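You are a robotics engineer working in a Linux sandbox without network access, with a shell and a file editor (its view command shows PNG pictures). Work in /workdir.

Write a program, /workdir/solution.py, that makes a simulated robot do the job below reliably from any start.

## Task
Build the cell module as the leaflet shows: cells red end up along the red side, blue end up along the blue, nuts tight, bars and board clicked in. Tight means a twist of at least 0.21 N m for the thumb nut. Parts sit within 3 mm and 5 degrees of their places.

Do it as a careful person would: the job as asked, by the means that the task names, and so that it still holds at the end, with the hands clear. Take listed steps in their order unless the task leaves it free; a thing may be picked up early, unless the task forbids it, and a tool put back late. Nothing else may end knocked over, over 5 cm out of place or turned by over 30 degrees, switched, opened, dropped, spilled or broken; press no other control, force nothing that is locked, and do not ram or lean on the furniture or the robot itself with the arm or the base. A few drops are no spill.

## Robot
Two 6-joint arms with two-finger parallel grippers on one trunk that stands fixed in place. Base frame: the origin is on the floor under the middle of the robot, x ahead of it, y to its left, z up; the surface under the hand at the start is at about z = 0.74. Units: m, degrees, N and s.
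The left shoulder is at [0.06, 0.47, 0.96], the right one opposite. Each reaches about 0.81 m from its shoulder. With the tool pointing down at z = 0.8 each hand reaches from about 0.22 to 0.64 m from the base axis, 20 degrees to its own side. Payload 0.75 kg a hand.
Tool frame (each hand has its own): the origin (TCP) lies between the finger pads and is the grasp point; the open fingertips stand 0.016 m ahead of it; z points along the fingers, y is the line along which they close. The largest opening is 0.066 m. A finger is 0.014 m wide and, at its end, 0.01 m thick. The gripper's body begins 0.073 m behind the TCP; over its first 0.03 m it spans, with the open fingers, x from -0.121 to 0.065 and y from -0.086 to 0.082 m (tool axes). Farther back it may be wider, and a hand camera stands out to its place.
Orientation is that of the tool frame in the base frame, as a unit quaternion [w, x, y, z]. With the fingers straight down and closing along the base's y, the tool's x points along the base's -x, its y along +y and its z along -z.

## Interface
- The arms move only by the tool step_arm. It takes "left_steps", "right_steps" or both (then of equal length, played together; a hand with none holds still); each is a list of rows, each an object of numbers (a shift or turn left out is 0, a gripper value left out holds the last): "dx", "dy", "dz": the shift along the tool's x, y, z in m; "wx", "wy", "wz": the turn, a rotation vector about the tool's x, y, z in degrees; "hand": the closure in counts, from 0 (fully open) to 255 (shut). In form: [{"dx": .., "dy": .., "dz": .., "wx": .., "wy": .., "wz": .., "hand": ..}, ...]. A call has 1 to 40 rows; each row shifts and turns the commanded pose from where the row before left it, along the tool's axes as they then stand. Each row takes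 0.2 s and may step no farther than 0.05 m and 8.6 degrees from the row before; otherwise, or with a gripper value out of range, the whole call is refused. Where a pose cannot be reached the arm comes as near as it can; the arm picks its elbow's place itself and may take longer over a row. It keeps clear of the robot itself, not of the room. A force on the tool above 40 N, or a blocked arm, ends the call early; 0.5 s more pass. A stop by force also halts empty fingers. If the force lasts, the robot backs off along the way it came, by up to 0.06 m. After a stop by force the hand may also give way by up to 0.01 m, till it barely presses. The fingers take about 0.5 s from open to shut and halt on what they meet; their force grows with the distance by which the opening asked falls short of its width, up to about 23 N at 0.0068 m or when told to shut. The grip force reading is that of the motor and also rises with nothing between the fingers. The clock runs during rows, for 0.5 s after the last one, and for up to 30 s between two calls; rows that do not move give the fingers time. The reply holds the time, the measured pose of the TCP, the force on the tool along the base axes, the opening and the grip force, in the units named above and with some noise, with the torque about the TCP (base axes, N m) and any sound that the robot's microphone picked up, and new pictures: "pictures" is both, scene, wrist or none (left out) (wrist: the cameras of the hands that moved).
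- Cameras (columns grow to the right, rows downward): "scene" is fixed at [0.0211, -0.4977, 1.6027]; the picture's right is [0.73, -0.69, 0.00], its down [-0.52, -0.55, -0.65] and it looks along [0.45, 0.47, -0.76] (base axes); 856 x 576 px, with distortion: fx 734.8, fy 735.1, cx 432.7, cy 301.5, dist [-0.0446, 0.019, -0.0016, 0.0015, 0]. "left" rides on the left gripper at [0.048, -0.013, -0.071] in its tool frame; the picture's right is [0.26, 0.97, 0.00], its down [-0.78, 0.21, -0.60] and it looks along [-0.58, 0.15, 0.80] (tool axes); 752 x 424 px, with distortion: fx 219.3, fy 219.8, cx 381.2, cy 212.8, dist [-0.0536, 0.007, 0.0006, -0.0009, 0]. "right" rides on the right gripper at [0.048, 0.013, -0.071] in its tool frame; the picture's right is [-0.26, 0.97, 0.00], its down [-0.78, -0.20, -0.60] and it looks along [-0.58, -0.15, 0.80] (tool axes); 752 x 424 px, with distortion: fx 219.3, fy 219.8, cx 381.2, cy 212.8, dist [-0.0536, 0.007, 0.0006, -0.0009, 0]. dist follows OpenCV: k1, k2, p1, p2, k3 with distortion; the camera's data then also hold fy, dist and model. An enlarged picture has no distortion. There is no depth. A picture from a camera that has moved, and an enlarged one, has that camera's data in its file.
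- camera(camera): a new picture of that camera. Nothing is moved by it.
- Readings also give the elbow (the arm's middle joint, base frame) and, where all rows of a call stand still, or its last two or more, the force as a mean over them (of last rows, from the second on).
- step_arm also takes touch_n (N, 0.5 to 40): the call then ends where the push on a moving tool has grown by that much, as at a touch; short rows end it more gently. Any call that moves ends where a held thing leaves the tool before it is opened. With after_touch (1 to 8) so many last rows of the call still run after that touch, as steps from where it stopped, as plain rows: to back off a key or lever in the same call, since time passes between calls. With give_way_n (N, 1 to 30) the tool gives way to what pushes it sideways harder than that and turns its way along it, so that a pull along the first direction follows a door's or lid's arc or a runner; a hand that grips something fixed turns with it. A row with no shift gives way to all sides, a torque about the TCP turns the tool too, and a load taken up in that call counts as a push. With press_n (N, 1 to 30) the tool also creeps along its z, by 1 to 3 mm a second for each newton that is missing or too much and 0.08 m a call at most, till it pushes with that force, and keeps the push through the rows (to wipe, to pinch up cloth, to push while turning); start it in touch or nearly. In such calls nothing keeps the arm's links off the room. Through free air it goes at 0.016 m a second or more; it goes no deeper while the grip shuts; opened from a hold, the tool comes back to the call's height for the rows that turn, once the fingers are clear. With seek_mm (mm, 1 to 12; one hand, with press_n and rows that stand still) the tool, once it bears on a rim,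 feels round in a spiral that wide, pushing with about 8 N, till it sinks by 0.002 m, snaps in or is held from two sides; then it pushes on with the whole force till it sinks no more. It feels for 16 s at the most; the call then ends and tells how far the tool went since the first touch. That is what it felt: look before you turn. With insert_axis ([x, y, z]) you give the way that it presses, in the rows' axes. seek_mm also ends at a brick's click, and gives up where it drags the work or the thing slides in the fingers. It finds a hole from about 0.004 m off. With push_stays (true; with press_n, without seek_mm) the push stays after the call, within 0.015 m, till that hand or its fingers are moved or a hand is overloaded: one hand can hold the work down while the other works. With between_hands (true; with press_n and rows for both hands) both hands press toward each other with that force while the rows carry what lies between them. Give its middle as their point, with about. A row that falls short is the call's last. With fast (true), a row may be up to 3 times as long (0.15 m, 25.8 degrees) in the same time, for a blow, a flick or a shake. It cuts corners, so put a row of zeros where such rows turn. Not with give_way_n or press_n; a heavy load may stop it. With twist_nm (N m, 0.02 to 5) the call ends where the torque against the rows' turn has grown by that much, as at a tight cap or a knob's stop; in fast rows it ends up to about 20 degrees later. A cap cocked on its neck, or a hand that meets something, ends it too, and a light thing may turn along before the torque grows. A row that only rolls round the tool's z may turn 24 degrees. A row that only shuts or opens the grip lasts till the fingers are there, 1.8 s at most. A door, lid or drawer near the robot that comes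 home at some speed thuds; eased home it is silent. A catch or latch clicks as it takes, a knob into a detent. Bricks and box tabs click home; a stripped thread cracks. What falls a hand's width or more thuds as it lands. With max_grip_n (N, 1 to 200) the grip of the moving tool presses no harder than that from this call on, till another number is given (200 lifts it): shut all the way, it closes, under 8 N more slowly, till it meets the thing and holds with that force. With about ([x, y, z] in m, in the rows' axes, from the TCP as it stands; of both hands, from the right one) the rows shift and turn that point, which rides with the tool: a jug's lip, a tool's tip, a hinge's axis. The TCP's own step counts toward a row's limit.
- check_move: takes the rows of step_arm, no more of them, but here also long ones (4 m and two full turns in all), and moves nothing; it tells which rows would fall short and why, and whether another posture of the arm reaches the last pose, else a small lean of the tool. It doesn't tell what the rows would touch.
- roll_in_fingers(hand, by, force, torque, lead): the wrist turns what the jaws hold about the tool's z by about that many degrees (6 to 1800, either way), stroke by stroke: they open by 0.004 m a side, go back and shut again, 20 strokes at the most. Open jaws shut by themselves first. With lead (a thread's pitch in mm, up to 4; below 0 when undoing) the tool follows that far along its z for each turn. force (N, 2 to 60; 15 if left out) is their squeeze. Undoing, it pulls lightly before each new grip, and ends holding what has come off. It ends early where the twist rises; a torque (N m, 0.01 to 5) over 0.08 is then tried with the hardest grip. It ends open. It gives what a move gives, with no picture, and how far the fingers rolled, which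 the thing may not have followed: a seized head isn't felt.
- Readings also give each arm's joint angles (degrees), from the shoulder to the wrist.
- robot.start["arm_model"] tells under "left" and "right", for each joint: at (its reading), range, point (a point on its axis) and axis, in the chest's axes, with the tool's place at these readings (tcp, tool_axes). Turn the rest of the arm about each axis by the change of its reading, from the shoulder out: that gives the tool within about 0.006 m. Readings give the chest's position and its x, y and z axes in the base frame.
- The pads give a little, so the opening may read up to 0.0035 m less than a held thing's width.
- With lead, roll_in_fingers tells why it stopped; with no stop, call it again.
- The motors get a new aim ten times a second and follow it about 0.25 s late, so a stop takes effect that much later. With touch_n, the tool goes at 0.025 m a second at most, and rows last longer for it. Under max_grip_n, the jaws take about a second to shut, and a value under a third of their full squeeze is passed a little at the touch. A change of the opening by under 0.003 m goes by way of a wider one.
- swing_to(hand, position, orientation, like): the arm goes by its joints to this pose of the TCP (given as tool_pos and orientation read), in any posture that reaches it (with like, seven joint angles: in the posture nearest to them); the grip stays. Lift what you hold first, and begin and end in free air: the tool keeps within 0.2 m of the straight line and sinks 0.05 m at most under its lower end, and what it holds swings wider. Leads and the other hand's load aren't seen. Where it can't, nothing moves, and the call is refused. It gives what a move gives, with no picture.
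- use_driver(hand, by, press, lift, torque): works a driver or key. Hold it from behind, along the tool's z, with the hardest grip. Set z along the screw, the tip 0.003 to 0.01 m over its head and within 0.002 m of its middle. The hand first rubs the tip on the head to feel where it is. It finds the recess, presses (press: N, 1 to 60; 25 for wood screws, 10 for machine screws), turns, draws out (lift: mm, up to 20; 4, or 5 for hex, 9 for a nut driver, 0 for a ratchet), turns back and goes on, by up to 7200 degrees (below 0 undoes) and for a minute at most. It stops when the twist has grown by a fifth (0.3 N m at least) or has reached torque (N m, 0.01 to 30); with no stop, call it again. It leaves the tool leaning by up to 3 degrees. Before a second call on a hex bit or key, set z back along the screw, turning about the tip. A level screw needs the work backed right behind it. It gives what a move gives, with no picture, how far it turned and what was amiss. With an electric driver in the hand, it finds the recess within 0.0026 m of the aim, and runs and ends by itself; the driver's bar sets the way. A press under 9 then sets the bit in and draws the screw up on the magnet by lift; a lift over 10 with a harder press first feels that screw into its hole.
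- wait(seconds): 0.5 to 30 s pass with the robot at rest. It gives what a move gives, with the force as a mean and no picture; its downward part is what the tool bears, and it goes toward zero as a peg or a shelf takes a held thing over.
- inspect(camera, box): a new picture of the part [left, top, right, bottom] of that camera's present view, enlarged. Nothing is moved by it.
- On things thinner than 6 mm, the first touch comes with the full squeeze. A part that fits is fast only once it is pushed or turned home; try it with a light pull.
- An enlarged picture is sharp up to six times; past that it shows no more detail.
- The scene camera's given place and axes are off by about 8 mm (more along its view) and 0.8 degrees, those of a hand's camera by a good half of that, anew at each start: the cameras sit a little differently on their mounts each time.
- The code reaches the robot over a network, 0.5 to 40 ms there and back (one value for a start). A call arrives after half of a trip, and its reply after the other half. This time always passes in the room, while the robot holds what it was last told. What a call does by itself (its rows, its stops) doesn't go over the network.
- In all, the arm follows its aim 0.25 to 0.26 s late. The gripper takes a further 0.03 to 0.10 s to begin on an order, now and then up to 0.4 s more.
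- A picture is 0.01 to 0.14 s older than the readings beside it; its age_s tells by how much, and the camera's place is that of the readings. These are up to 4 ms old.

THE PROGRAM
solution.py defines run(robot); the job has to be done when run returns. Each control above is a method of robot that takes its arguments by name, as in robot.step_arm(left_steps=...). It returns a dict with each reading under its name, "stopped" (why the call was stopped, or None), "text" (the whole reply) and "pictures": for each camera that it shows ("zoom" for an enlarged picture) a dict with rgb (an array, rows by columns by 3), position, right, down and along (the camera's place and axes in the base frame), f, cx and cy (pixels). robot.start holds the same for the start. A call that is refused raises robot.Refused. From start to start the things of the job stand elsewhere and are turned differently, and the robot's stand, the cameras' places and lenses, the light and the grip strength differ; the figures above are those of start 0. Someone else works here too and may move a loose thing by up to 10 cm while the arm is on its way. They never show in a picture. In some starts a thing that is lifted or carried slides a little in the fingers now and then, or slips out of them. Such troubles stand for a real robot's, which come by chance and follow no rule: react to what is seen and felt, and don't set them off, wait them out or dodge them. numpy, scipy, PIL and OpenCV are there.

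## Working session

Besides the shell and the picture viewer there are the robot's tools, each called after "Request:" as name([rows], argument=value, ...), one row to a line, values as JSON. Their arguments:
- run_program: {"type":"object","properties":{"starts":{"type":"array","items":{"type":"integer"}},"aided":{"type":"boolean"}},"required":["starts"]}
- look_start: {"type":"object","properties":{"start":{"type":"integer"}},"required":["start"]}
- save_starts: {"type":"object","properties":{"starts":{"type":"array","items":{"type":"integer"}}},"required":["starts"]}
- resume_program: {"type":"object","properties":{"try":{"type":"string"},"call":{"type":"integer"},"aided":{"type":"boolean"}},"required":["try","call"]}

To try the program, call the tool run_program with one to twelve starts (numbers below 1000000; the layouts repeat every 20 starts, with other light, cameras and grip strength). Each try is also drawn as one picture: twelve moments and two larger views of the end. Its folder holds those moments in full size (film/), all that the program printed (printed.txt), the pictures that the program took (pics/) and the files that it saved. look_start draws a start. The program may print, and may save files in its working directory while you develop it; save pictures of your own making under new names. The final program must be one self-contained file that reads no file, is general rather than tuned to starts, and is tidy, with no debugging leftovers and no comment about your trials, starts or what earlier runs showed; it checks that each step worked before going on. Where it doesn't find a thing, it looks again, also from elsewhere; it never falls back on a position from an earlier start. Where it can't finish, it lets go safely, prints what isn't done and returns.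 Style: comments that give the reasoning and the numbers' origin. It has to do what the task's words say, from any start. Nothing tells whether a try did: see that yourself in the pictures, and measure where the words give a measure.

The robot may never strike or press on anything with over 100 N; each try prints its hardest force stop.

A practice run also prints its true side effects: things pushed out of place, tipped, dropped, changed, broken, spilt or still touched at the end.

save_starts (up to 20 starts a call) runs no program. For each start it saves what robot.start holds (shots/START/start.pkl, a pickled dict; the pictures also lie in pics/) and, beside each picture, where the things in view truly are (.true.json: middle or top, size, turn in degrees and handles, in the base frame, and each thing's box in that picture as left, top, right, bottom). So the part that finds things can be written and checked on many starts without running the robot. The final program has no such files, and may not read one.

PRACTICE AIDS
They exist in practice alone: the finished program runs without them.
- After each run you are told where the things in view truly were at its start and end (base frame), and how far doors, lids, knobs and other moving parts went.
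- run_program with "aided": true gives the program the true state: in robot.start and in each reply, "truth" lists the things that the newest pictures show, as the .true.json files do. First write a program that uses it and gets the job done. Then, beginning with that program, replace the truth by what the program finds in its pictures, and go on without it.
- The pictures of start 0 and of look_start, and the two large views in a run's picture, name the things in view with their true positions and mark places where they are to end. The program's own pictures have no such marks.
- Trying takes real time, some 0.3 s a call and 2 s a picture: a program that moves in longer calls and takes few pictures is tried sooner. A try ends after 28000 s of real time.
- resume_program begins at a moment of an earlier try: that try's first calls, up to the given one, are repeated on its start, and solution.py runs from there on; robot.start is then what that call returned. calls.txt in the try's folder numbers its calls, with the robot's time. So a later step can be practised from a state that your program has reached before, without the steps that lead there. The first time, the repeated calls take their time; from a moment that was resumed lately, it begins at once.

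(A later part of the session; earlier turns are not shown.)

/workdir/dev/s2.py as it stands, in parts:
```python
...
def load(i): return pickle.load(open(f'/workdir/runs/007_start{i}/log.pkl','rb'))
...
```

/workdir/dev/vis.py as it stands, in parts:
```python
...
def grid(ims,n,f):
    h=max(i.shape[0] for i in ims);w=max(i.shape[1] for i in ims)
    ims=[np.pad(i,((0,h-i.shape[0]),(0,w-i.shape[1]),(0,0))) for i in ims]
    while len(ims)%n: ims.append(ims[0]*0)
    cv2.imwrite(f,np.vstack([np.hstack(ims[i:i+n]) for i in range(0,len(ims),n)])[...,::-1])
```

```bash
cd /workdir && cat src/p3_view.py src/p4_kin.py
```

```text
# ---------------------------------------------------------------- pictures

# Each colour as a mean and a spread of (log red/green, log blue/green, log brightness), all taken
# against the bare table in the same picture, which cancels exposure and colour cast.
LOOKS = np.array([
    [0.00, 0.00, -0.12, 0.05, 0.06, 0.22],    # WOOD
    [0.88, 0.04, -0.65, 0.24, 0.12, 0.35],    # RED
    [-0.35, 0.56, -0.60, 0.16, 0.13, 0.38],   # BLUE
    [0.15, -0.60, -0.45, 0.10, 0.13, 0.35],   # GOLD
    [-0.61, -0.33, -1.10, 0.16, 0.16, 0.35],  # GREEN
    [-0.25, 0.25, -0.48, 0.06, 0.07, 0.28],   # PAD
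    [-0.04, 0.14, -1.35, 0.09, 0.11, 0.38],   # BLACK
    [-0.04, 0.15, -0.85, 0.06, 0.07, 0.25],   # SLATE
    [-0.03, 0.13, -0.62, 0.06, 0.07, 0.25],   # GREY
    [-0.06, 0.13, 0.02, 0.06, 0.07, 0.35],    # METAL
    [-0.05, 0.10, 0.08, 0.05, 0.05, 0.20],    # WHITE
    [0.32, -0.18, -0.50, 0.18, 0.16, 0.40],   # COPPER
    [-0.04, 0.13, -0.85, 0.08, 0.10, 0.30],   # DOT
    [0.00, 0.00, 0.00, 1.00, 1.00, 1.00],     # HIDDEN: shaded recesses, never matched
], np.float32)
_CONTRAST = norm((LOOKS[:, None, :3] - LOOKS[:, :3]) / np.hypot(LOOKS[:, None, 3:], LOOKS[:, 3:]), axis=2)
DISTINCT = _CONTRAST > 1.3
DISTINCT[HIDDEN] = DISTINCT[:, HIDDEN] = False


def features(rgb):
    logs = np.log(np.maximum(rgb, 0) + 0.06)
    return np.stack([logs[..., 0] - logs[..., 1], logs[..., 2] - logs[..., 1],
                     np.log(np.maximum(rgb.mean(-1), 0) + 0.06) - 0.058], -1)


def likeness(feats, colours):
    """1 for a pixel that looks just like the colour, 0.5 at about three spreads from it."""
    look = LOOKS[colours]
    d2 = np.square((feats - look[..., :3]) / look[..., 3:]).sum(-1)
    return 1 / (1 + np.square(d2 / 9))


class View:
    """One picture as a pinhole camera that stands where the map has the hand's camera."""

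    def __init__(self, picture, camera):
        self.camera, self.pose = camera, camera.pose
        self.f, self.centre = picture["f"], np.array([picture["cx"], picture["cy"]])
        self.rgb = np.asarray(picture["rgb"])
        self.size = np.array(self.rgb.shape[1::-1])
        self.free = np.ones(self.rgb.shape[:2], np.uint8)
        if picture.get("dist") is not None:
            k = np.array([[self.f, 0, self.centre[0]], [0, self.f, self.centre[1]], [0, 0, 1]])
            lens = k.copy()
            lens[1, 1] = picture["fy"]
            maps = cv2.initUndistortRectifyMap(lens, np.asarray(picture["dist"], float), None, k,
                                               tuple(self.size), cv2.CV_32FC1)
            self.rgb = cv2.remap(self.rgb, *maps, cv2.INTER_CUBIC)
        self.wood = np.ones(3, np.float32)
        self.maps = {}

    @property
    def eye(self):
        return self.pose[:3, 3]

    def depth(self, points):
        return (points - self.eye) @ self.pose[:3, 2]

    def scale(self, point):
        """Pixels to the metre at this point."""
        return self.f / max(self.depth(point), 0.03)

    def project(self, points):
        local = (np.asarray(points) - self.eye) @ self.pose[:3, :3]
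        return self.centre + self.f * local[..., :2] / np.maximum(local[..., 2:], 5 * MM)

    def rays(self, pixels):
        flat = (np.asarray(pixels) - self.centre) / self.f
        return unit(np.concatenate([flat, np.ones(flat.shape[:-1] + (1,))], -1) @ self.pose[:3, :3].T)

    def onto(self, pixels, height):
        rays = self.rays(pixels)
        return self.eye + rays * (height - self.eye[2]) / np.minimum(rays[..., 2:], -1e-3)

    def shows(self, pixels):
        at = np.clip(np.rint(pixels), 0, self.size - 1).astype(int)
        inside = ((pixels > 2) & (pixels < self.size - 3)).all(-1)
        return inside & (self.free[at[..., 1], at[..., 0]] > 0)

    def sees(self, points):
        return self.shows(self.project(points)) & (self.depth(points) > 0.02)

    def colours(self, pixels):
        """Colours at a 2-D array of pixels, relative to the table's."""
        at = np.ascontiguousarray(pixels, np.float32)
        return cv2.remap(self.rgb, at, None, cv2.INTER_LINEAR, borderMode=cv2.BORDER_REPLICATE) / self.wood

    def rate(self, points, colours, blur):
        """How much the picture, blurred by so many pixels, has these colours at these points.
        What it doesn't show counts as undecided."""
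        if not self.maps:
            small = cv2.resize(self.rgb, None, fx=0.5, fy=0.5, interpolation=cv2.INTER_AREA)
            feats = features(small / self.wood)
            maps = np.stack([likeness(feats, c) for c in range(HIDDEN)], -1)
            maps[cv2.resize(self.free, small.shape[1::-1], interpolation=cv2.INTER_NEAREST) == 0] = 0.3
            maps[[0, -1]] = maps[:, [0, -1]] = 0.3
            self.maps[0] = maps
        level = int(np.clip(np.rint(np.log2(max(blur, 1))), 0, 3))
        if level not in self.maps:
            self.maps[level] = cv2.GaussianBlur(self.maps[0], (0, 0), 2 ** level / 2)
        maps = self.maps[level]
        at = np.clip(self.project(points) / 2 + 0.25, 0, np.array(maps.shape[1::-1]) - 1).astype(np.int32)
        return maps[at[..., 1], at[..., 0], colours]

    def mask(self, points):
        """Rule out the pixels behind the convex hull of these points."""
        pixels = np.clip(self.project(points), -2e4, 2e4)
        cv2.fillConvexPoly(self.free, cv2.convexHull(np.rint(pixels).astype(np.int32)), 0)

    def balance(self, fallback):
        """Take the table's colour from the warm, bright pixels that look at the work area."""
        grid = np.stack(np.meshgrid(*(np.arange(4, n - 4, 6) for n in self.size)), -1).reshape(-1, 2)
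        spot = self.onto(grid, TABLE)
        keep = self.shows(grid) & (np.abs(spot[:, :2] - [0.46, 0]) < [0.24, 0.58]).all(1)
        rgb = self.rgb[grid[keep, 1], grid[keep, 0]].astype(np.float32) + 1
        red, blue = rgb[:, 0] / rgb[:, 1], rgb[:, 2] / rgb[:, 1]
        rgb = rgb[(red > 0.98) & (red < 1.3) & (blue > 0.65) & (blue < 0.96) & (rgb[:, 1] > 70)]
        enough = len(rgb) > 150
        self.wood = np.median(rgb[rgb[:, 1] >= np.percentile(rgb[:, 1], 40)], 0) if enough else fallback
        return self.wood


class Solid:
    """A shape at a pose."""

    def __init__(self, shape, where):
        self.shape, self.pose = shape, where

    @property
    def middle(self):
        return apply(self.pose, self.shape.middle)

    def distance(self, points):
        return self.shape.distance(apply(inv(self.pose), points))


def first_hits(solids, eye, rays):
    """Distance and colour of what each ray meets first; the table is taken to lie behind all."""
    depth, colour = np.full(len(rays), np.inf), np.full(len(rays), WOOD)
    for solid in solids:
        to = solid.middle - eye
        k = np.flatnonzero(np.square(rays @ to) > to @ to - solid.shape.radius ** 2)
        if len(k):
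            d, c = solid.shape.cast(apply(inv(solid.pose), eye), rays[k] @ solid.pose[:3, :3])
            nearer = d < depth[k]
            depth[k[nearer]], colour[k[nearer]] = d[nearer], c[nearer]
    return depth, colour


class Outline:
    """The visible edges of one solid that have a clearly different colour on either side."""

    def __init__(self, view, solid, others):
        self.view, self.solid = view, solid
        points, tangents = solid.shape.edges_from(apply(inv(solid.pose), view.eye))
        world = apply(solid.pose, points)
        k = np.flatnonzero(view.sees(world))
        depth = first_hits([solid] + others, view.eye, unit(world[k] - view.eye))[0]
        k = k[depth > norm(world[k] - view.eye, axis=1) - 0.6 * MM]
        pixels = view.project(world[k])
        along = unit(view.project(world[k] + 0.1 * MM * tangents[k] @ solid.pose[:3, :3].T) - pixels)
        normals = np.c_[along[:, 1], -along[:, 0]]
        probes = pixels[:, None] + np.array([-2.6, -0.5, 0.5, 2.6])[:, None] * normals[:, None]
        seen = first_hits([solid] + others, view.eye, view.rays(probes.reshape(-1, 2)))[1].reshape(-1, 4)
        good = (seen[:, 0] == seen[:, 1]) & (seen[:, 2] == seen[:, 3]) & DISTINCT[seen[:, 1], seen[:, 2]]
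        self.points, self.normals, self.colours = points[k[good]], normals[good], seen[good, 1:3]
        self.found, self.weights = pixels[good], np.zeros(good.sum())

    def match(self, reach):
        """Seek each edge along its normal, up to reach pixels from where it should lie."""
        view = self.view
        pixels = view.project(apply(self.solid.pose, self.points))
        steps = np.arange(-reach - 3, reach + 4)
        line = pixels[:, None] + steps[:, None] * self.normals[:, None]
        along = self.normals[:, None, ::-1] * [0.7, -0.7]
        rgb = (view.colours(line + along) + view.colours(line - along)) / 2
        before, after = features((rgb[:, :-6] + rgb[:, 1:-5]) / 2), features((rgb[:, 5:-1] + rgb[:, 6:]) / 2)
        a, b = self.colours[:, :1], self.colours[:, 1:]
        # What should be table may as well be floor, shadow or an arm, so it need not look like wood.
        fits = (np.maximum(likeness(before, a), 0.4 * (a == WOOD))
                * np.maximum(likeness(after, b), 0.4 * (b == WOOD)))
        scale = np.hypot(LOOKS[a, 3:], LOOKS[b, 3:])
        wanted = (LOOKS[b, :3] - LOOKS[a, :3]) / scale
        change = ((after - before) / scale * wanted).sum(-1) / np.square(wanted).sum(-1)
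        steep = norm(rgb[:, 4:-2] - rgb[:, 2:-4], axis=2)
        score = fits * np.clip(change / 0.7, 0, 1) * np.minimum(steep / 0.12, 1) * view.shows(line[:, 3:-3])
        best = (score * (1 + 0.3 * np.sqrt(steep)) / (1 + 0.5 * np.square(steps[3:-3] / reach))).argmax(1)
        rows = np.arange(len(pixels))
        near = rgb[rows[:, None], best[:, None] + np.arange(7)] ** GAMMA
        slope = np.square(np.maximum((np.diff(near, axis=1) * (near[:, 5:6] - near[:, 1:2])).sum(-1), 0))
        offset = steps[best] + slope @ (np.arange(6) + 0.5) / (slope.sum(1) + 1e-12)
        self.found = pixels + offset[:, None] * self.normals
        self.weights = np.where(score[rows, best] > 0.2, score[rows, best], 0)

    def misses(self):
        """Pixel error of each edge, with its derivatives by a nudge of the solid."""
        view = self.view
        world = apply(self.solid.pose, self.points)
        pixels = view.project(world)
        slant = ((pixels - view.centre) * self.normals).sum(1)
        grad = np.c_[view.f * self.normals, -slant] @ view.pose[:3, :3].T / view.depth(world)[:, None]
        return (((self.found - pixels) * self.normals).sum(1),
                np.c_[grad, np.cross(world - self.solid.pose[:3, 3], grad)])

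    def agreement(self):
        """The share of the edges that were found within 1.5 pixels."""
        return np.mean((self.weights > 0) & (np.abs(self.misses()[0]) < 1.5)) if len(self.points) else 0.0


GAMMA = 1.0
FEWEST_EDGES = 12


def fit(view, solid, doubt, others, outline_type=Outline):
    """Move the solid within its doubt till its edges lie on the picture's.

    Returns the outline, and the picture's evidence on the nudge from the solid's first pose as an
    information matrix and vector."""
    home, basis = solid.pose, root(doubt)
    x = np.zeros(6)
    start = align(view, solid, basis, others) if outline_type is Outline else x
    solid.pose, x = nudged(home, basis @ start), start
    for reach in (8, 4, 3, 2) if outline_type is Outline else (40, 25, 14, 8, 4, 3, 2):
        if reach in (40, 8, 3):
            outline = outline_type(view, solid, others)
        if len(outline.points) < FEWEST_EDGES:
            return outline, np.zeros((6, 6)), np.zeros(6)
        outline.match(reach)
        for width in (0.6 * reach, 0.35 * reach, 0.25 * reach):
            miss, jacobian = outline.misses()
            w = outline.weights / (1 + np.square(miss / max(width, 0.6)))
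            # Neighbouring edge points err alike, so a solid counts as 40 points at most.
            w *= 40 / max(outline.weights.sum(), 40) / max(0.15 * reach, 0.45) ** 2
            information = jacobian.T @ (jacobian * w[:, None])
            evidence = jacobian.T @ (w * miss) + information @ basis @ x
            x = np.linalg.solve(np.eye(6) + basis.T @ information @ basis, basis.T @ evidence)
            solid.pose = nudged(home, basis @ x)
    return outline, information, evidence


def swatches(solid, others, eye, count=8):
    """Up to count visible points of each colour of the solid and of the table round it, with
    their colours and weights. Each colour weighs alike, but for the telling ones, which weigh more."""
    rng = np.random.default_rng(0)
    near = apply(solid.pose, solid.shape.points[rng.integers(len(solid.shape.points), size=500)])
    rays = unit(near + rng.normal(0, 4 * MM, near.shape) - eye)
    depth, colour = first_hits([solid], eye, rays)
    depth = np.where(colour == WOOD, norm(near - eye, axis=1), depth)
    clear = (first_hits(others, eye, rays)[0] > np.where(colour == WOOD, 9, depth)) & (colour != HIDDEN)
    k = np.concatenate([np.flatnonzero(clear & (colour == c))[:2 * count if c <= PAD else count]
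                        for c in range(HIDDEN)])
    weights = np.where((colour[k] >= RED) & (colour[k] <= PAD), 1.0, 0.6)
    return eye + rays[k] * depth[k, None], colour[k], weights / max(weights.sum(), 1e-9)


def align(view, solid, basis, others):
    """Rough search by colour, for errors too large for the edges: it draws nudges from the doubt,
    keeps the best, and draws again round them. Returns the best in units of the basis."""
    rng = np.random.default_rng(0)
    mean, width = np.zeros(6), np.eye(6) * 1.2
    reach = (norm(basis[:3]) + solid.shape.radius * norm(basis[3:])) * view.scale(solid.middle)
    if reach < 3:
        return mean
    points, colours, weights = swatches(solid, others, view.eye, 14)
    arms = (points - solid.pose[:3, 3]).T
    for blur, draws in ((4, 1500), (2, 500), (1, 400), (1, 300))[int(reach < 10):]:
        x = mean + rng.normal(size=(draws, 6)) @ width.T
        d = x @ basis.T
        moved = (Rotation.from_rotvec(d[:, 3:]).as_matrix() @ arms).transpose(0, 2, 1)
        score = view.rate(moved + solid.pose[:3, 3] + d[:, None, :3], colours, blur) @ weights
        best = x[np.argsort(0.006 * np.square(x).sum(1) - score)[:16]]
        mean = best[:4].mean(0) if blur < 4 else best[0]
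        width = root(np.cov(best.T) * 0.7 + np.eye(6) * (blur / reach) ** 2)
    return mean


# ---------------------------------------------------------------- the arms' geometry

# Read off robot.start["arm_model"]: each joint's axis, and its place in the frame of the one before.
AXES = (2, 1, 1, 2, 1, 2)
LINKS = ((0, 0, 0), (0, 0, 0), (0.05955, 0, 0.3), (0, 0, 0.2), (0, 0, 0.1), (0, 0, 0.1047))
HAND = 0.095
UPPER_ARM, FOREARM, WRIST_TO_TCP = np.hypot(0.05955, 0.3), 0.3, 0.1047 + HAND
ELBOW_CRANK = np.arctan2(0.05955, 0.3)
DOWN = np.diag([-1.0, 1.0, -1.0])
WIDEST = 0.066
# The fingertips' middle lies this far towards the camera from the tool's axis, as the pictures show.
FINGER_X = 3.4 * MM
HAND_BODY = list(itertools.product((-0.121, 0.065), (-0.086, 0.082), (-0.073, -0.2)))


def frames(q):
    """The frames of the six joints and of the tool, from the shoulder."""
    m, out = np.eye(4), []
    for angle, axis, link in zip(q, AXES, LINKS):
        m = m @ pose(turn(angle * EYE[axis]), link)
        out.append(m)
    return out + [m @ shift(z=HAND)]


def angles(tool):
    """The joint angles, elbow up, for a tool pose given from the shoulder; None beyond reach."""
    wrist = tool[:3, 3] - WRIST_TO_TCP * tool[:3, 2]
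    cosine = (wrist @ wrist - UPPER_ARM ** 2 - FOREARM ** 2) / (2 * UPPER_ARM * FOREARM)
    if abs(cosine) > 1:
        return None
    bend, swing = np.arccos(cosine), np.arctan2(wrist[1], wrist[0])
    lift = (np.arctan2(np.hypot(*wrist[:2]), wrist[2]) - ELBOW_CRANK
            - np.arctan2(FOREARM * np.sin(bend), UPPER_ARM + FOREARM * cosine))
    w = (rz(swing) @ ry(lift + bend + ELBOW_CRANK)).T @ tool[:3, :3]
    return np.array([swing, lift, bend + ELBOW_CRANK, np.arctan2(w[1, 2], w[0, 2]),
                     np.arccos(np.clip(w[2, 2], -1, 1)), np.arctan2(w[2, 1], -w[2, 0])])


def jacobian(links, point):
    """The nudge at a point of the hand for a turn of each joint."""
    axes = np.array([m[:3, axis] for m, axis in zip(links, AXES)])
    return np.c_[np.cross(axes, point - np.array([m[:3, 3] for m in links[:6]])), axes].T


def finger_hulls(opening, margin):
    """Corners of convex pieces that cover the fingers: each a wedge with a knuckle on the camera's side."""
    hulls = []
    for side in SIDES:
        hulls.append([(FINGER_X + s * (5 * MM + margin + 0.23 * back), side * (opening / 2 + y), 0.016 - back)
                      for back in (-1.5 * margin, 0.075) for s in SIDES
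                      for y in (-0.75 * margin, MM + margin + 0.45 * max(back, 0))])
        hulls.append([(FINGER_X + x + margin, side * (opening / 2 + y), z) for y in (-0.5 * margin, 0.036)
                      for x, z in ((0.019, -0.028), (0.027, -0.04), (0.028, -0.06), (0, -0.07), (-0.03, -0.06))])
    return hulls


class FingerOutline(Outline):
    """The edges near the open fingertips that the hand's own camera sees against the table."""

    def __init__(self, view, solid, others):
        self.view, self.solid = view, solid
        back, across = np.linspace(2, 24, 12), np.linspace(-3.5, 3.5, 8)
        half = WIDEST / 2 / MM
        lines = []
        for side in SIDES:
            lines += [(np.c_[-5 - 0.21 * back, side * half + 0 * back, 15 - back], (-1, -side, 0)),
                      (np.c_[5 + 0.21 * back, side * (half + 1 + 0.39 * back), 15 - back], (1, side, 0.5)),
                      (np.c_[across, side * half + 0 * across, 15 + 0 * across], (0, -side, 0.3))]
        lines = [(line * MM + (FINGER_X, 0, 0), np.array(outward) * MM) for line, outward in lines]
        normals = []
        for line, outward in lines:
            first, last, out = view.project(apply(solid.pose, [line[0], line[-1], line[0] + outward]))
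            normal = unit(last - first)[::-1] * [1, -1]
            normals += [normal * np.sign(normal @ (out - first))] * len(line)
        self.points, self.normals = np.concatenate([line for line, _ in lines]), np.array(normals)
        self.colours = np.tile([BLACK, WOOD], (len(normals), 1))
```

```bash
cd /workdir && cat src/p5_map.py src/p6_eye.py
```

```text
# ---------------------------------------------------------------- the map

class Body:
    """Anything that the map places: a pose in its parent's frame, with slots for that pose's error."""

    def __init__(self, parent, local):
        self.parent, self.local, self.slots = parent, local, None

    @property
    def pose(self):
        return self.local if self.parent is None else self.parent.pose @ self.local

    def correct(self, error):
        self.local = nudged(self.local, error)

    def leverage(self):
        """The nudge of this body for an error in each slot of the map."""
        rows, axes = np.zeros((6, Map.SLOTS)), EYE
        if self.parent is not None:
            above = self.parent.pose
            rows, axes = carry(self.pose[:3, 3] - above[:3, 3]) @ self.parent.leverage(), above[:3, :3]
        rows[:, self.slots] = both(axes)
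        return rows


class Chain(Body):
    """An arm. Its tool is not where the motors say: each joint is off by a fixed angle and by one
    that grows with the load on it, and the shoulder stands a little shifted and tilted."""

    # The task gives 2 to 6 degrees for the sum of them at the tool.
    DOUBT = spread(*[1.3 * DEG] * 3, *[2.5 * DEG] * 3, *[6 * MM] * 3, *[0.7 * DEG] * 2, 0.02, 0.02, 0.1, 0.1)

    def __init__(self, shoulder):
        super().__init__(None, np.eye(4))
        self.shoulder, self.errors, self.q = shoulder, np.zeros(15), np.zeros(6)

    def foot(self):
        return pose(turn([*self.errors[9:11], 0]), self.shoulder + self.errors[6:9])

    @staticmethod
    def load(q):
        """The lever of the hand's weight about the four joints that can bear it."""
        links = frames(q)
        return jacobian(links, apply(links[5], (-0.015, 0, 0)))[2, 1:5]

    def offsets(self, q):
        return self.errors[:6] + np.r_[0, self.errors[11:] * self.load(q), 0]

    def tool_at(self, q):
        return self.foot() @ frames(q + self.offsets(q))[-1]

    def angles_for(self, tool):
        q = angles(inv(self.foot()) @ tool)
        return None if q is None else q - self.offsets(q - self.errors[:6])

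    def place(self, q):
        self.q, self.local = q, self.tool_at(q)

    def correct(self, error):
        self.errors = self.errors + error
        self.place(self.q)

    def leverage(self):
        foot, point = self.foot(), self.local[:3, 3]
        joints = jacobian([foot @ m for m in frames(self.q + self.offsets(self.q))], point)
        rows = np.zeros((6, Map.SLOTS))
        rows[:, self.slots] = np.c_[joints, carry(point - foot[:3, 3])[:, :5], joints[:, 1:5] * self.load(self.q)]
        return rows


class Part(Body, Solid):
    def __init__(self, kind, where):
        super().__init__(None, where)
        self.kind, self.shape = kind, SHAPES[kind]

    def snapshot(self):
        return Solid(self.shape, self.pose)


def flat_doubt(kind, sideways, turned):
    """The doubt of a part that rests on something level."""
    return spread(sideways, sideways, 0.2 * MM, 0.1 * DEG, 0.1 * DEG, turned)


class Map:
    """One Kalman filter over both arms' errors, the cameras' mounts and the poses of all parts,
    so that every picture both calibrates the arm and places the parts that it shows."""

    SLOTS = 210
    AREA = np.array([[0.16, -0.62], [0.82, 0.62]])

    def __init__(self):
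        self.doubt = np.zeros((self.SLOTS, self.SLOTS))
        self.bodies, self.templates = [], {}

    def add(self, body, doubt):
        taken = [slot for b in self.bodies for slot in b.slots]
        body.slots = np.setdiff1d(np.arange(self.SLOTS), taken)[:len(doubt)]
        self.bodies.append(body)
        self.loosen(body, doubt, keep=0)
        return body

    def remove(self, body):
        self.bodies.remove(body)

    def loosen(self, body, doubt, keep=1.0):
        self.doubt[body.slots] *= keep
        self.doubt[:, body.slots] *= keep
        self.doubt[np.ix_(body.slots, body.slots)] += doubt

    def attach(self, part, parent, local, doubt):
        part.parent, part.local = parent, local
        self.loosen(part, doubt, keep=0)

    def parts(self, kind=None):
        found = [b for b in self.bodies if isinstance(b, Part) and kind in (None, b.kind)]
        return sorted(found, key=lambda part: list(SHAPES).index(part.kind))

    def solids(self, but=()):
        return [part.snapshot() for part in self.parts() if part not in but]

    def between(self, body, camera):
        """Leverage on the pose of a body as a camera sees it."""
        return body.leverage() - carry(body.pose[:3, 3] - camera.pose[:3, 3]) @ camera.leverage()

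    def absorb(self, rows, information, evidence):
        cross = self.doubt @ rows.T
        gain = cross @ inv(np.eye(len(rows)) + information @ rows @ cross)
        error = gain @ evidence
        self.doubt -= gain @ information @ cross.T
        self.doubt = (self.doubt + self.doubt.T) / 2
        for body in self.bodies:
            body.correct(error[body.slots])

    def locate(self, view, part, needed=0.55):
        """Fit one part to the picture and learn from it, if enough of its edges agree.
        Returns True if so, False if the picture shows that it isn't there, else None."""
        solid, rows = part.snapshot(), self.between(part, view.camera)
        shown = view.sees(apply(solid.pose, solid.shape.points)).mean()
        if shown < 0.15:
            return None
        doubt = rows @ self.doubt @ rows.T
        outline, information, evidence = fit(view, solid, doubt, self.solids(but=[part]))
        agreement = outline.agreement() if len(outline.points) >= FEWEST_EDGES else None
        self.report(view, part, outline, agreement, shown)
        if agreement is None:
            return None
        if agreement < needed:
            return False if agreement < 0.35 and shown > 0.5 and len(outline.points) > 2 * FEWEST_EDGES else None
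        # The shapes are right to about 0.15 mm, which limits how well their size tells their distance.
        ray = solid.middle - view.eye
        blur = spread(*[0.1 * MM] * 3, *[0.15 * MM / solid.shape.radius] * 3)
        blur[:3, :3] += np.outer(ray, ray) * (0.2 * MM / solid.shape.radius) ** 2
        softer = inv(np.eye(6) + information @ blur)
        self.absorb(rows, softer @ information, softer @ evidence)
        view.pose = view.camera.pose
        return True

    def report(self, *args):
        pass

    def uncertainty(self, view, part):
        rows = self.between(part, view.camera)[:2]
        return np.sqrt(np.trace(rows @ self.doubt @ rows.T))

    def template(self, kind, way, towards):
        """Swatches of a resting part, for the nearest of a few directions from which it may be seen."""
        key = (kind, way, *towards)
        if key not in self.templates:
            solid = Solid(SHAPES[kind], RESTS[kind][way][0])
            eye = solid.middle + 0.4 * rz(towards[0] * 30 * DEG) @ ry(towards[1] * 15 * DEG) @ UP
            self.templates[key] = swatches(solid, [], eye)
        return self.templates[key]

    def guesses(self, view, kind, way):
        """Poses at which the picture has the colours of this kind of part, the best first."""
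        rest, colour, key = RESTS[kind][way]
        key = apply(rest, np.array(key) * MM)
        step = (9 if kind == "rack" else 4) * MM
        spots = np.stack(np.meshgrid(*(np.arange(a, b, step) for a, b in self.AREA.T), TABLE + key[2]), -1)
        spots = spots.reshape(-1, 3)
        spots = spots[view.sees(spots)]
        if len(spots):
            blur = 0.6 * step * view.scale(np.median(spots, 0))
            spots = spots[view.rate(spots, colour, blur) > (0.2 if colour <= PAD else 0.5)]
            known = first_hits(self.solids(), view.eye, unit(spots - view.eye))[0]
            spots = spots[known > norm(spots - view.eye, axis=1) + 4 * MM]
            spots = spots[::1 + len(spots) // 1500]
        poses, scores = [], []
        for yaw in np.arange(0, 360, 360 if kind in ROUND and abs(rest[2, 2]) > 0.9 else 8) * DEG:
            places = spots - rz(yaw) @ key
            to = (view.eye - spots) @ rz(yaw)
            bins = np.rint(np.c_[np.arctan2(to[:, 1], to[:, 0]) / (30 * DEG),
                                 np.arccos(unit(to)[:, 2]) / (15 * DEG)]).astype(int)
            for towards in set(map(tuple, bins)):
                points, colours, weights = self.template(kind, way, towards)
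                at = places[(bins == towards).all(1)]
                score = view.rate(at[:, None] + points @ rz(yaw).T, colours, blur) @ weights
                for i in np.argsort(-score)[:25]:
                    poses.append((yaw, at[i]))
                    scores.append(score[i])
        kept = []
        for i in np.argsort(scores)[::-1][:400]:
            where = pose(rz(poses[i][0]), poses[i][1]) @ rest
            middle = apply(where, SHAPES[kind].middle)
            if scores[i] > 0.45 and all(norm(middle - other) > 0.015 for other in kept):
                kept.append(middle)
                yield scores[i], where

    def discover(self, view, kind, fallen=False):
        """Add the parts of this kind that the picture shows and the map lacks."""
        for way in range(len(RESTS[kind]) if fallen else 1):
            if len(self.parts(kind)) == COUNTS[kind]:
                return
            failures = 0
            for score, where in self.guesses(view, kind, way):
                where = self.raised(kind, where, view)
                middle = apply(where, SHAPES[kind].middle)[None]
                if any(p.distance(middle)[0] < 4 * MM for p in self.parts() if p.kind not in ("rack", "stand", "board")):
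                    continue
                part = self.add(Part(kind, where), flat_doubt(kind, 4 * MM, 5 * DEG))
                part.score = score
                self.tie(part, view)
                if not self.locate(view, part, needed=0.65):
                    self.remove(part)
                    failures += 1
                if failures > 2 or len(self.parts(kind)) == COUNTS[kind]:
                    break

    def tie(self, part, view):
        """A new part was placed through the camera, so it shares the camera's errors on the table."""
        ray = part.pose[:3, 3] - view.eye
        onto = np.zeros((6, 6))
        onto[:3, :3], onto[5, 5] = EYE - np.outer(ray, UP) / ray[2], 1
        rows = onto @ carry(ray) @ view.camera.leverage()
        cross = rows @ self.doubt
        own = self.doubt[np.ix_(part.slots, part.slots)] + cross @ rows.T
        self.doubt[part.slots], self.doubt[:, part.slots] = cross, cross.T
        self.doubt[np.ix_(part.slots, part.slots)] = own

    def raised(self, kind, where, view):
        """A cell that stands in the rack stands on its floor."""
        for rack in self.parts("rack") if kind == "cell" else ():
            if rack.distance(where[None, :3, 3])[0] < 2 * MM:
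                ray = apply(where, (0, 0, CELL_LENGTH)) - view.eye
                return shift(*ray * RACK_FLOOR / ray[2]) @ where
        return where

    def study(self, view, fallen=False):
        """Check the known parts against a picture, large and unlike ones first, and add new ones.
        Returns what locate said of each."""
        verdicts, anchored = {}, not self.parts()
        for attempt in range(2):
            for part in self.parts():
                # While the camera is unsure by half the cells' spacing, one could be taken for another.
                vague = self.uncertainty(view, part) > 0.012
                if verdicts.get(part) or vague and part.kind in ("cell", "stand"):
                    continue
                if attempt and part in verdicts and not verdicts[part] == 0.0:
                    continue
                verdict = self.locate(view, part, needed=0.7 if vague else 0.55)
                verdicts[part] = verdict
        sure = anchored or any(self.uncertainty(view, part) < 0.004 for part in self.parts() if part.parent is None)
        if sure:
            for part, verdict in verdicts.items():
                if verdict is False and part.parent is None:
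                    self.remove(part)
            for kind in SHAPES:
                self.discover(view, kind, fallen)
        return verdicts if sure else None


# ---------------------------------------------------------------- an arm as the map knows it

def pose_in(reply, side):
    return pose(Rotation.from_quat(np.roll(reply[side + "_orientation"], -1)).as_matrix(), reply[side + "_tool_pos"])


def camera_in(picture):
    axes = np.array([picture[k] for k in ("right", "down", "along")]).T
    return pose(Rotation.from_matrix(axes).as_matrix(), picture["position"])


class Limb:
    """Where an arm's tool and camera truly are, and what its camera shows."""

    # What the arm's model leaves unexplained; it changes as the posture does.
    SLACK = spread(*[0.6 * MM] * 3, *[0.15 * DEG] * 3)

    def __init__(self, start, world, side):
        self.world, self.side, self.other = world, side, None
        self.shoulder = np.add(start["chest position"], start["arm_model"][side]["point"][1])
        self.chain = world.add(Chain(self.shoulder), Chain.DOUBT)
        self.tool = world.add(Body(self.chain, np.eye(4)), self.SLACK)
        self.mount = inv(pose_in(start, side)) @ camera_in(start["pictures"][side])
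        self.camera = world.add(Body(self.tool, self.mount), spread(*[4 * MM] * 3, *[0.4 * DEG] * 3))
        self.opening, self.wood = start[side + "_grip_width"], np.array([190, 172, 145], np.float32)
        self.follow(pose_in(start, side))

    def follow(self, reading):
        """Take over a tool pose as the motors read it."""
        q = angles(shift(*-self.shoulder) @ reading)
        keep = 0.95 * np.exp(-norm(q - self.chain.q) / 0.8)
        self.chain.place(q)
        self.tool.local = nudged(np.eye(4), keep * gap(self.tool.local, np.eye(4)))
        self.world.loosen(self.tool, (1 - keep ** 2) * self.SLACK, keep)

    def view_of(self, picture):
        self.follow(camera_in(picture) @ inv(self.mount))
        view = View(picture, self.camera)
        self.hide_hands(view)
        self.wood = view.balance(self.wood)
        return view

    def hide_hands(self, view):
        view.free[:] = 1
        for hull in finger_hulls(self.opening, 2 * MM):
            view.mask(apply(self.tool.pose, hull))
        for hull in finger_hulls(self.other.opening, 2 * MM) + [HAND_BODY]:
            corners = apply(self.other.tool.pose, hull)
            if view.depth(corners).min() > 0.01:
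                view.mask(corners)

    def find_mount(self, view):
        """Learn how the camera sits on the hand from where it sees the open fingertips."""
        view.free[:] = 1
        rows = self.world.between(self.tool, self.camera)
        doubt = rows @ self.world.doubt @ rows.T
        solid = Solid(None, self.tool.pose)
        outline, information, evidence = fit(view, solid, doubt, [], FingerOutline)
        self.world.report(view, None, outline, outline.agreement(), 1)
        if outline.agreement() > 0.6:
            softer = inv(np.eye(6) + information @ spread(*[0.4 * MM] * 3, *[2 * DEG] * 3))
            self.world.absorb(rows, softer @ information, softer @ evidence)
            view.pose = self.camera.pose
        self.hide_hands(view)
```

```bash
cd /workdir && cat src/p7_arm.py solution.py dev/core.py dev/s2.py dev/s1.py dev/tv.py dev/vis.py
```

```text
# ---------------------------------------------------------------- moving an arm

class Trouble(Exception):
    """A step didn't go as planned; the caller may try again."""


def blend(a, b, t):
    return nudged(a, t * gap(b, a))


def hand_pose(place, azimuth, tilt=0.0, roll=0.0):
    """The tool pointing down at a place, its tip swung out towards the azimuth by the tilt."""
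    return pose(rz(azimuth) @ ry(-tilt) @ DOWN @ rz(roll), place)


class Arm(Limb):
    """Moves the true tool, allowing for the arm's errors and for its joints' friction."""

    # A moving joint trails its command by a bias and a friction band. These first guesses come
    # from stepping each joint to and fro; every move then refines them.
    BIAS = np.array([0, -0.4, -0.1, 0, 0.15, -0.05]) * DEG
    BAND = np.array([0.15, 0.7, 0.55, 0.25, 0.3, 0.28]) * DEG
    # Joint ranges from arm_model with a reserve; the elbow is kept off its stretch, where it is vague.
    LOWEST = np.array([-165, -95, 32, -160, 18, -160]) * DEG
    HIGHEST = np.array([165, 66, 170, 160, 120, 160]) * DEG

    def __init__(self, robot, world, side):
        super().__init__(robot.start, world, side)
        self.robot, self.reply = robot, robot.start
        self.command, self.astray = pose_in(robot.start, side), False
        self.friction = np.c_[self.BIAS, self.BAND]
        self.friction_doubt = np.tile(spread(0.3 * DEG, 0.1 * DEG), (6, 1, 1))
        self.heading = np.zeros(6)
        self.held = None

    def reaches(self, tool):
        """The joint readings for a true tool pose, or None if it is out of comfortable reach."""
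        q = self.chain.angles_for(tool @ inv(self.tool.local))
        return q if q is not None and (q > self.LOWEST).all() and (q < self.HIGHEST).all() else None

    def solve(self, tool):
        q = self.chain.angles_for(tool @ inv(self.tool.local))
        if q is None:
            raise Trouble(f"the {self.side} arm can't reach a pose on its way")
        return q

    def commanded(self):
        q = angles(shift(*-self.shoulder) @ self.command)
        return self.chain.q if q is None else q

    def hear(self, reply):
        self.reply = reply
        for arm in (self, self.other):
            arm.opening = reply[arm.side + "_grip_width"]
            arm.follow(pose_in(reply, arm.side))
        return reply

    def lose_command(self):
        """After a stop, or a call that steers itself, the command is only known to be near the tool."""
        self.command, self.astray = pose_in(self.reply, self.side), True
        self.heading[:] = 0

    def send(self, commands, hand=None, **options):
        """Play a list of joint commands as rows."""
        rows = []
        for q in commands:
            target = shift(*self.shoulder) @ frames(q)[-1]
            step = gap(target, self.command)
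            # A row may go 0.05 m and 8.6 degrees.
            for left in range(int(max(norm(step[:3]) / 0.048, norm(step[3:]) / (8.3 * DEG))) + 1, 0, -1):
                then = blend(self.command, target, 1 / left)
                row = gap(inv(self.command) @ then, np.eye(4)) / [1, 1, 1, DEG, DEG, DEG]
                rows.append(dict(zip(("dx", "dy", "dz", "wx", "wy", "wz"), row.tolist())))
                self.command = then
        if hand is not None:
            rows[0]["hand"] = hand
        for first in range(0, len(rows), 40):
            self.hear(self.robot.step_arm(**{self.side + "_steps": rows[first:first + 40]}, **options))
            if self.reply["stopped"]:
                self.lose_command()
                raise Trouble(f"the {self.side} arm was stopped: {self.reply['stopped']}")

    def trace(self, path, hand=None, free=True):
        """Go through joint readings, leading each joint by its friction in the way that it turns."""
        begin = before = self.chain.q
        lead, commands = self.commanded() - before, []
        for q in path:
            turning = np.abs(q - before) > 0.04 * DEG
            self.heading = np.where(turning, np.sign(q - before), self.heading)
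            lead = np.where(turning, self.friction[:, 0] + self.friction[:, 1] * self.heading, lead)
            before = np.where(turning, q, before)
            commands.append(before + lead)
        self.send(commands, hand)
        if free:
            self.learn_friction(np.abs(before - begin) > 0, norm(before - begin))

    def learn_friction(self, turned, travel):
        trail = self.commanded() - self.chain.q
        self.friction_doubt[:, 0, 0] += (0.05 * DEG) ** 2 + (0.005 * travel) ** 2
        for j in np.flatnonzero(turned):
            row, doubt = np.array([1, self.heading[j]]), self.friction_doubt[j]
            gain = doubt @ row / (row @ doubt @ row + (0.15 * DEG) ** 2)
            self.friction[j] += gain * np.clip(trail[j] - row @ self.friction[j], -DEG, DEG)
            doubt -= np.outer(gain, row @ doubt)

    @staticmethod
    def eased(step, pace):
        """Fractions of a way at pace metres (or 200 times as many degrees) a row, slow at both ends."""
        rows = int(1.25 * max(norm(step[:3]) / pace, norm(step[3:]) / (200 * pace * DEG))) + 1
        speed = np.minimum(np.minimum(np.arange(rows), np.arange(rows)[::-1]) + 1, 3)
        return np.cumsum(speed) / speed.sum()

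    def glide(self, target, pace=0.015, hand=None, free=True):
        """A straight move of the true tool."""
        here = self.tool.pose
        self.trace([self.solve(blend(here, target, t)) for t in self.eased(gap(target, here), pace)], hand, free)

    def trim(self, target, point=(0, 0, 0), within=0.5 * MM, tries=6):
        """Bring a point that rides with the tool over its place at the target. The shoulder and the
        elbow stick and slip by 0.25 degrees, so small errors are left to the other joints."""
        for _ in range(tries):
            error = gap(target @ shift(*point), self.tool.pose @ shift(*point))
            if norm(error[:2]) < within and abs(error[2]) < 2.5 * MM and norm(error[3:]) < 0.8 * DEG:
                return
            links = [shift(*self.shoulder) @ m for m in frames(self.chain.q)]
            tolerance = np.array([0.1 * MM, 0.1 * MM, 0.7 * MM, 0.25 * DEG, 0.25 * DEG, 0.2 * DEG])
            rows = jacobian(links, apply(self.tool.pose, point)) / tolerance[:, None]
            fine = abs(error[2]) < 2.5 * MM and norm(error[3:]) < 0.8 * DEG
            free = [0, 3, 4, 5] if fine else list(range(6))
            step = np.zeros(6)
            step[free] = np.linalg.solve(rows[:, free].T @ rows[:, free] + np.eye(len(free)) / (3 * DEG) ** 2,
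                                         rows[:, free].T @ (error / tolerance))
            self.trace([self.chain.q + step])

    def regain_command(self):
        """swing_to is the one call that sets the command outright; it needs free air."""
        if self.astray:
            here = self.reply
            self.command = pose_in(here, self.side)
            self.hear(self.robot.swing_to(hand=self.side, position=here[self.side + "_tool_pos"],
                                          orientation=here[self.side + "_orientation"],
                                          like=here[self.side + "_joint angles"]))
            self.astray = False

    def swing(self, target, hand=None):
        """A long move by the joints."""
        self.regain_command()
        begin, end = self.chain.q, self.solve(target)
        step = np.r_[0.5 * norm((end - begin)[:3]), 0, 0, max(np.abs(end - begin).max(), norm(gap(target, self.tool.pose)[3:]))]
        floor = min(self.tool.pose[2, 3], target[2, 3])
        path = []
        for t in self.eased(step, 0.035):
            q = begin + t * (end - begin)
            tool = self.chain.tool_at(q)
            lifted = self.chain.angles_for(shift(z=max(floor - tool[2, 3], 0)) @ tool)
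            path.append(q if lifted is None or t == 1 else lifted)
        self.trace(path, hand)

    def picture(self, box):
        return self.robot.inspect(camera=self.side, box=[int(v) for v in box])["pictures"]["zoom"]

    def viewpoint(self, spot, distance, roll):
        """The least tilted tool pose from which the camera has the spot in the middle of what it sees
        past the fingers, or None."""
        back = shift(*-apply(self.mount, distance * unit(np.array([0, -0.42, 1]))))
        for tilt in np.arange(-10, 50, 5) * DEG:
            tool = hand_pose(spot, np.arctan2(*(spot - self.shoulder)[1::-1]), tilt, roll) @ back
            q = self.reaches(tool)
            if q is not None and q[2] > 45 * DEG:
                return tool
import sys,time,pickle
sys.path.insert(0,'/workdir/dev')
from core import *
def run(robot):
    W=Map();A={s:Arm(robot,W,s) for s in('left','right')};A['left'].other=A['right'];A['right'].other=A['left']
    log=[];st={k:v for k,v in robot.start.items()};st['pictures']={k:v for k,v in st['pictures'].items() if k!='scene'}
    rest={s:hand_pose([.27,.42*g,1.02],-g*.2) for s,g in(('left',1),('right',-1))}
    A['left'].swing(rest['left'])
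    for s,g in(('right',-1),('left',1)):
        a=A[s]
        for x,y,d,roll in[(.37,.04,.36,0),(.6,.04,.36,30),(.57,.33,.35,-45),(.38,.33,.36,-100),(.45,.14,.3,80)]:
            T=a.viewpoint(np.array([x,g*y,TABLE]),d,g*roll*DEG)
            a.swing(T);e=gap(T,a.tool.pose)
            p=a.picture([150,0,610,259]);log.append((s,p,a.reply[a.other.side+'_tool_pos'],pose_in(a.reply,a.other.side)))
            c=a.reply['clock'];a.trim(T,(0,0,.064));e2=gap(T@shift(z=.064),a.tool.pose@shift(z=.064))
            print(s[0],c,(e[:3]*1e3).round(1),(e[3:]/DEG).round(1),round(a.reply['clock']-c,1),(e2[:3]*1e3).round(1),(e2[3:]/DEG).round(1),file=open('log.txt','a'))
        a.swing(rest[s]);print((a.friction.T/DEG).round(2),file=open('log.txt','a'))
    pickle.dump((st,log),open('log.pkl','wb'))
import glob
for _f in sorted(glob.glob('/workdir/src/p*.py')): exec(compile(open(_f).read(),_f,'exec'))
np.set_printoptions(precision=4,suppress=True,linewidth=200)
from tv import *
from s1 import setup
import glob
STARTS=[0,2,3,6,9,13,15,18]
def load(i): return pickle.load(open(f'/workdir/runs/007_start{i}/log.pkl','rb'))
if __name__=='__main__':
  ims=[];V=[]
  for i in STARTS:
    st,log=load(i);W,A=setup(st)
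    for p in truth(i):
        big=p.kind in('rack','stand');W.add(p,spread(*[.002 if big else .0004]*2,.0002,.001,.001,.3*DEG))
    W.discover=lambda *a:None;W.remove=lambda b:None
    for n,(s,pic,_,op) in enumerate(log):
        M=[];R=[]
        def rep(view,part,o,ag,shown): M.append(marks(o));R.append('%s=%.2f'%(part.kind if part else 'fing',ag or 0))
        W.report=rep;t=time.time();a=A[s];a.other.follow(op);v=a.view_of(pic)
        if n%5==0: a.find_mount(v)
        r=W.study(v)
        if i in(0,2): print(i,s[0],(gap(a.camera.local,a.mount)*[1e3,1e3,1e3,57,57,57]).round(1),'%.1fs'%(time.time()-t),' '.join(R))
        if i==2: ims.append(draw(v,M))
        v.maps={};V.append((i,s,v.pose,v.f,v.centre,v.rgb,v.free,v.wood,[(p.kind,p.pose) for p in W.parts()],a.tool.pose))
    print(i,[(gap(a.camera.local,a.mount)*[1e3,1e3,1e3,57,57,57]).round(1) for a in A.values()])
  grid(ims[:8],2,'v/a.png');pickle.dump(V,open('dev/V.pkl','wb'))
from tv import *
def setup(start):
    W=Map();A={s:Limb(start,W,s) for s in('left','right')};A['left'].other=A['right'];A['right'].other=A['left'];return W,A
if __name__=='__main__':
    ims=[]
    for i in range(20):
        st=pickle.load(open(f'shots/{i}/start.pkl','rb'));W,A=setup(st);T=truth(i);line=''
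        for s in('right','left'):
            M=[]
            def rep(view,part,o,ag,shown): M.append(marks(o));R.append('%s%s=%.2f'%(part.kind,'(%.2f)'%part.score if part.score else '',ag or 0));part.score=0
            R=[];W.report=rep;t=time.time()
            a=A[s];v=a.view_of(st['pictures'][s]);o=a.find_mount(v);M.append(marks(o));fa=o.agreement()
            r=W.study(v)
            print(i,s,'fing %.2f'%fa,(gap(a.camera.local,a.mount)*[1e3,1e3,1e3,57,57,57]).round(1),'%.1fs'%(time.time()-t),' '.join(R))
            ims.append(draw(v,M))
        print('   ',compare(W.parts(),T))
        if i==5: break
    grid(ims[:8],2,'v/a.png')
import sys;sys.path.insert(0,'/workdir/dev')
import pickle,json,time,copy
import core
from core import *
from vis import grid,loadpic
import kin
NAME={'black cell holder':'holder','round cell':'cell','cooling strip':'strip','white top holder':'top','thumb nut':'nut','red collector bar':'red bar','blue collector bar':'blue bar','green monitor board':'board','cell rack':'rack'}
def truth(i):
    Th=json.load(open(f'/workdir/shots/{i%20}/pics/000_scene.true.json'))['things'];P=[]
    for t in Th:
        k=NAME.get(t['name'])
        if k: P.append(Part(k,pose(rz(t['yaw']*DEG),[*t['centre'][:2],t['foot_top_z'][0]])))
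        if k=='board': P.append(Part('stand',P[-1].pose@shift(0,0,-.006)))
    r=[p for p in P if p.kind=='cell' and p.pose[2,3]>.743]
    R=r[0].pose[:3,:3];u=np.array([p.pose[:3,3] for p in r])@R
    if not any(p.kind=='rack' for p in P):
        x=u[:,0].min()+.075 if np.ptp(u[:,0])>.14 else u[:,0].min()+(.075 if np.ptp(u[:,0])>.09 else .025)
        P.append(Part('rack',pose(R,R@[x,u[:,1].min()+.0275,.74])))
    return P
def marks(o):
    if not len(o.points) or not hasattr(o,'weights'): return np.zeros((0,3))
    m=o.misses()[0]
    return np.c_[o.view.project(apply(o.solid.pose,o.points)),np.where(o.weights>0,np.where(abs(m)<1.5,0,1),2)]
def draw(view,M,scale=1):
    im=view.rgb.copy();im[view.free==0]=im[view.free==0]//2+(60,0,0)
    if scale!=1: im=cv2.resize(im,None,fx=scale,fy=scale,interpolation=cv2.INTER_CUBIC)
    for m in M:
        for x,y,c in m: cv2.circle(im,(int(((x+.5)*scale-.5)*16),int(((y+.5)*scale-.5)*16)),12,[(0,255,0),(255,255,0),(255,0,255)][int(c)],-1,cv2.LINE_AA,4)
    return im
def compare(parts,T):
    out=[];A=[];B=[]
    for p in parts:
        c=[t for t in T if t.kind==p.kind]
        if c:
            t=min(c,key=lambda t:norm(t.pose[:2,3]-p.pose[:2,3]));out.append((p,t))
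            if norm(t.pose[:2,3]-p.pose[:2,3])<.04 and p.kind not in('rack','stand'): A.append(complex(*p.pose[:2,3]));B.append(complex(*t.pose[:2,3]))
    A,B=np.array(A),np.array(B);r=np.sum((B-B.mean())*np.conj(A-A.mean()));r/=abs(r)+1e-20
    return ' '.join('%s:%.1f'%(p.kind,1e3*abs((complex(*p.pose[:2,3])-A.mean())*r+B.mean()-complex(*t.pose[:2,3]))) for p,t in out)+' | gauge %.1fmm %.2fdeg'%(1e3*abs(A.mean()-B.mean()),np.angle(r)/DEG)
import numpy as np,cv2,json,pickle
from kin import *
def camT(p): return T(np.array([p['right'],p['down'],p['along']]).T,p['position'])
def proj(p,X,C=None):
    C=camT(p) if C is None else C
    Y=(np.atleast_2d(X)-C[:3,3])@C[:3,:3];x=Y[:,0]/Y[:,2];y=Y[:,1]/Y[:,2]
    d=p.get('dist')
    if d is not None:
        r=x*x+y*y;k=1+d[0]*r+d[1]*r*r+d[4]*r**3
        x,y=x*k+2*d[2]*x*y+d[3]*(r+2*x*x),y*k+d[2]*(r+2*y*y)+2*d[3]*x*y
    return np.c_[p['f']*x+p['cx'],p.get('fy',p['f'])*y+p['cy']]
def loadpic(f):
    p=json.load(open(f[:-4]+'.json'));p['rgb']=cv2.imread(f)[...,::-1].copy();return p
def grid(ims,n,f):
    h=max(i.shape[0] for i in ims);w=max(i.shape[1] for i in ims)
    ims=[np.pad(i,((0,h-i.shape[0]),(0,w-i.shape[1]),(0,0))) for i in ims]
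    while len(ims)%n: ims.append(ims[0]*0)
    cv2.imwrite(f,np.vstack([np.hstack(ims[i:i+n]) for i in range(0,len(ims),n)])[...,::-1])
```

```bash
cd /workdir && cat dev/s5.py dev/s6.py; rm -f dev/views.pkl dev/views2.pkl dev/mounts.pkl; python -c "
import sys;sys.path.insert(0,'dev')
from s2 import *
st,log=load(0)
grid([l[1]['rgb'] for l in log[:6]],2,'v/a.png')
"; ls start0/pics
```

```text
from tv import *
from s1 import setup
O=pickle.load(open('dev/mounts.pkl','rb'));D=[]
for i,s,M,F in O:
    st=pickle.load(open(f'shots/{i}/start.pkl','rb'));L=pickle.load(open(f'runs/005_start{i}/log.pkl','rb'));d=[];ag=[]
    for e in [e for e in L if e['tag']=='rand' and e['side']==s][:6]:
        W,A=setup(st);a=A[s];W.report=lambda v,p,o,g,sh:ag.append(g);v=a.view_of(e['pic']);a.find_mount(v)
        if ag[-1]>.6: d.append(apply(inv(a.camera.local),[0,0,0])-apply(inv(M),[0,0,0]))
    d=np.array(d)@M[:3,:3].T*1e3;print(i,s,np.round(ag,2),d.mean(0).round(2),d.std(0).round(2));D.append(d.mean(0))
print(np.mean(D,0),np.std(D,0))
from tv import *
V=pickle.load(open('dev/V.pkl','rb'));S={};names='WOOD RED BLUE GOLD GREEN PAD BLACK SLATE GREY METAL WHITE COPPER DOT HIDDEN'.split()
for i,s,P,f,c,rgb,free,wood,parts,tool in V:
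    v=View(dict(f=f,cx=c[0],cy=c[1],rgb=rgb),Body(None,P));v.free=free;v.wood=wood
    g=np.stack(np.meshgrid(np.arange(0,752,2.)+.5,np.arange(0,420,2.)+.5),-1);r=v.rays(g.reshape(-1,2))
    sol=[Solid(SHAPES[k],p) for k,p in parts];d,col=first_hits(sol,v.eye,r)
    own=np.full(len(d),-1)
    for n,so in enumerate(sol): own[np.isfinite(d)&(first_hits([so],v.eye,r)[0]==d)]=list(SHAPES).index(parts[n][0])
    lab=(col+100*(own+1)).reshape(g.shape[:2]).astype('f4');k=np.ones((3,3),'u1');ok=(cv2.erode(lab,k)==cv2.dilate(lab,k))&v.shows(g)
    spot=v.onto(g,TABLE);near=np.min([norm(spot[...,:2]-so.middle[:2],axis=-1)-so.shape.radius for so in sol],0)<.005
    ok&=(lab>0)|near&(spot[...,0]<.62)&(spot[...,0]>.33)
    F=features(v.colours(g))
    for l in np.unique(lab[ok]): x=F[ok&(lab==l)];S.setdefault(int(l),[]).append(x[::1+len(x)//150])
for l in sorted(S,key=lambda l:(l%100,l)):
    x=np.concatenate(S[l]);p=np.percentile(x,[5,50,95],axis=0).T.round(2);print(names[l%100].ljust(7),(list(SHAPES)[l//100-1] if l>=100 else '').ljust(9),len(x),*p)
print(np.array([v[7] for v in V[::5]]).round())
000_left.json
000_left.png
000_right.json
000_right.png
000_scene.json
000_scene.png
```

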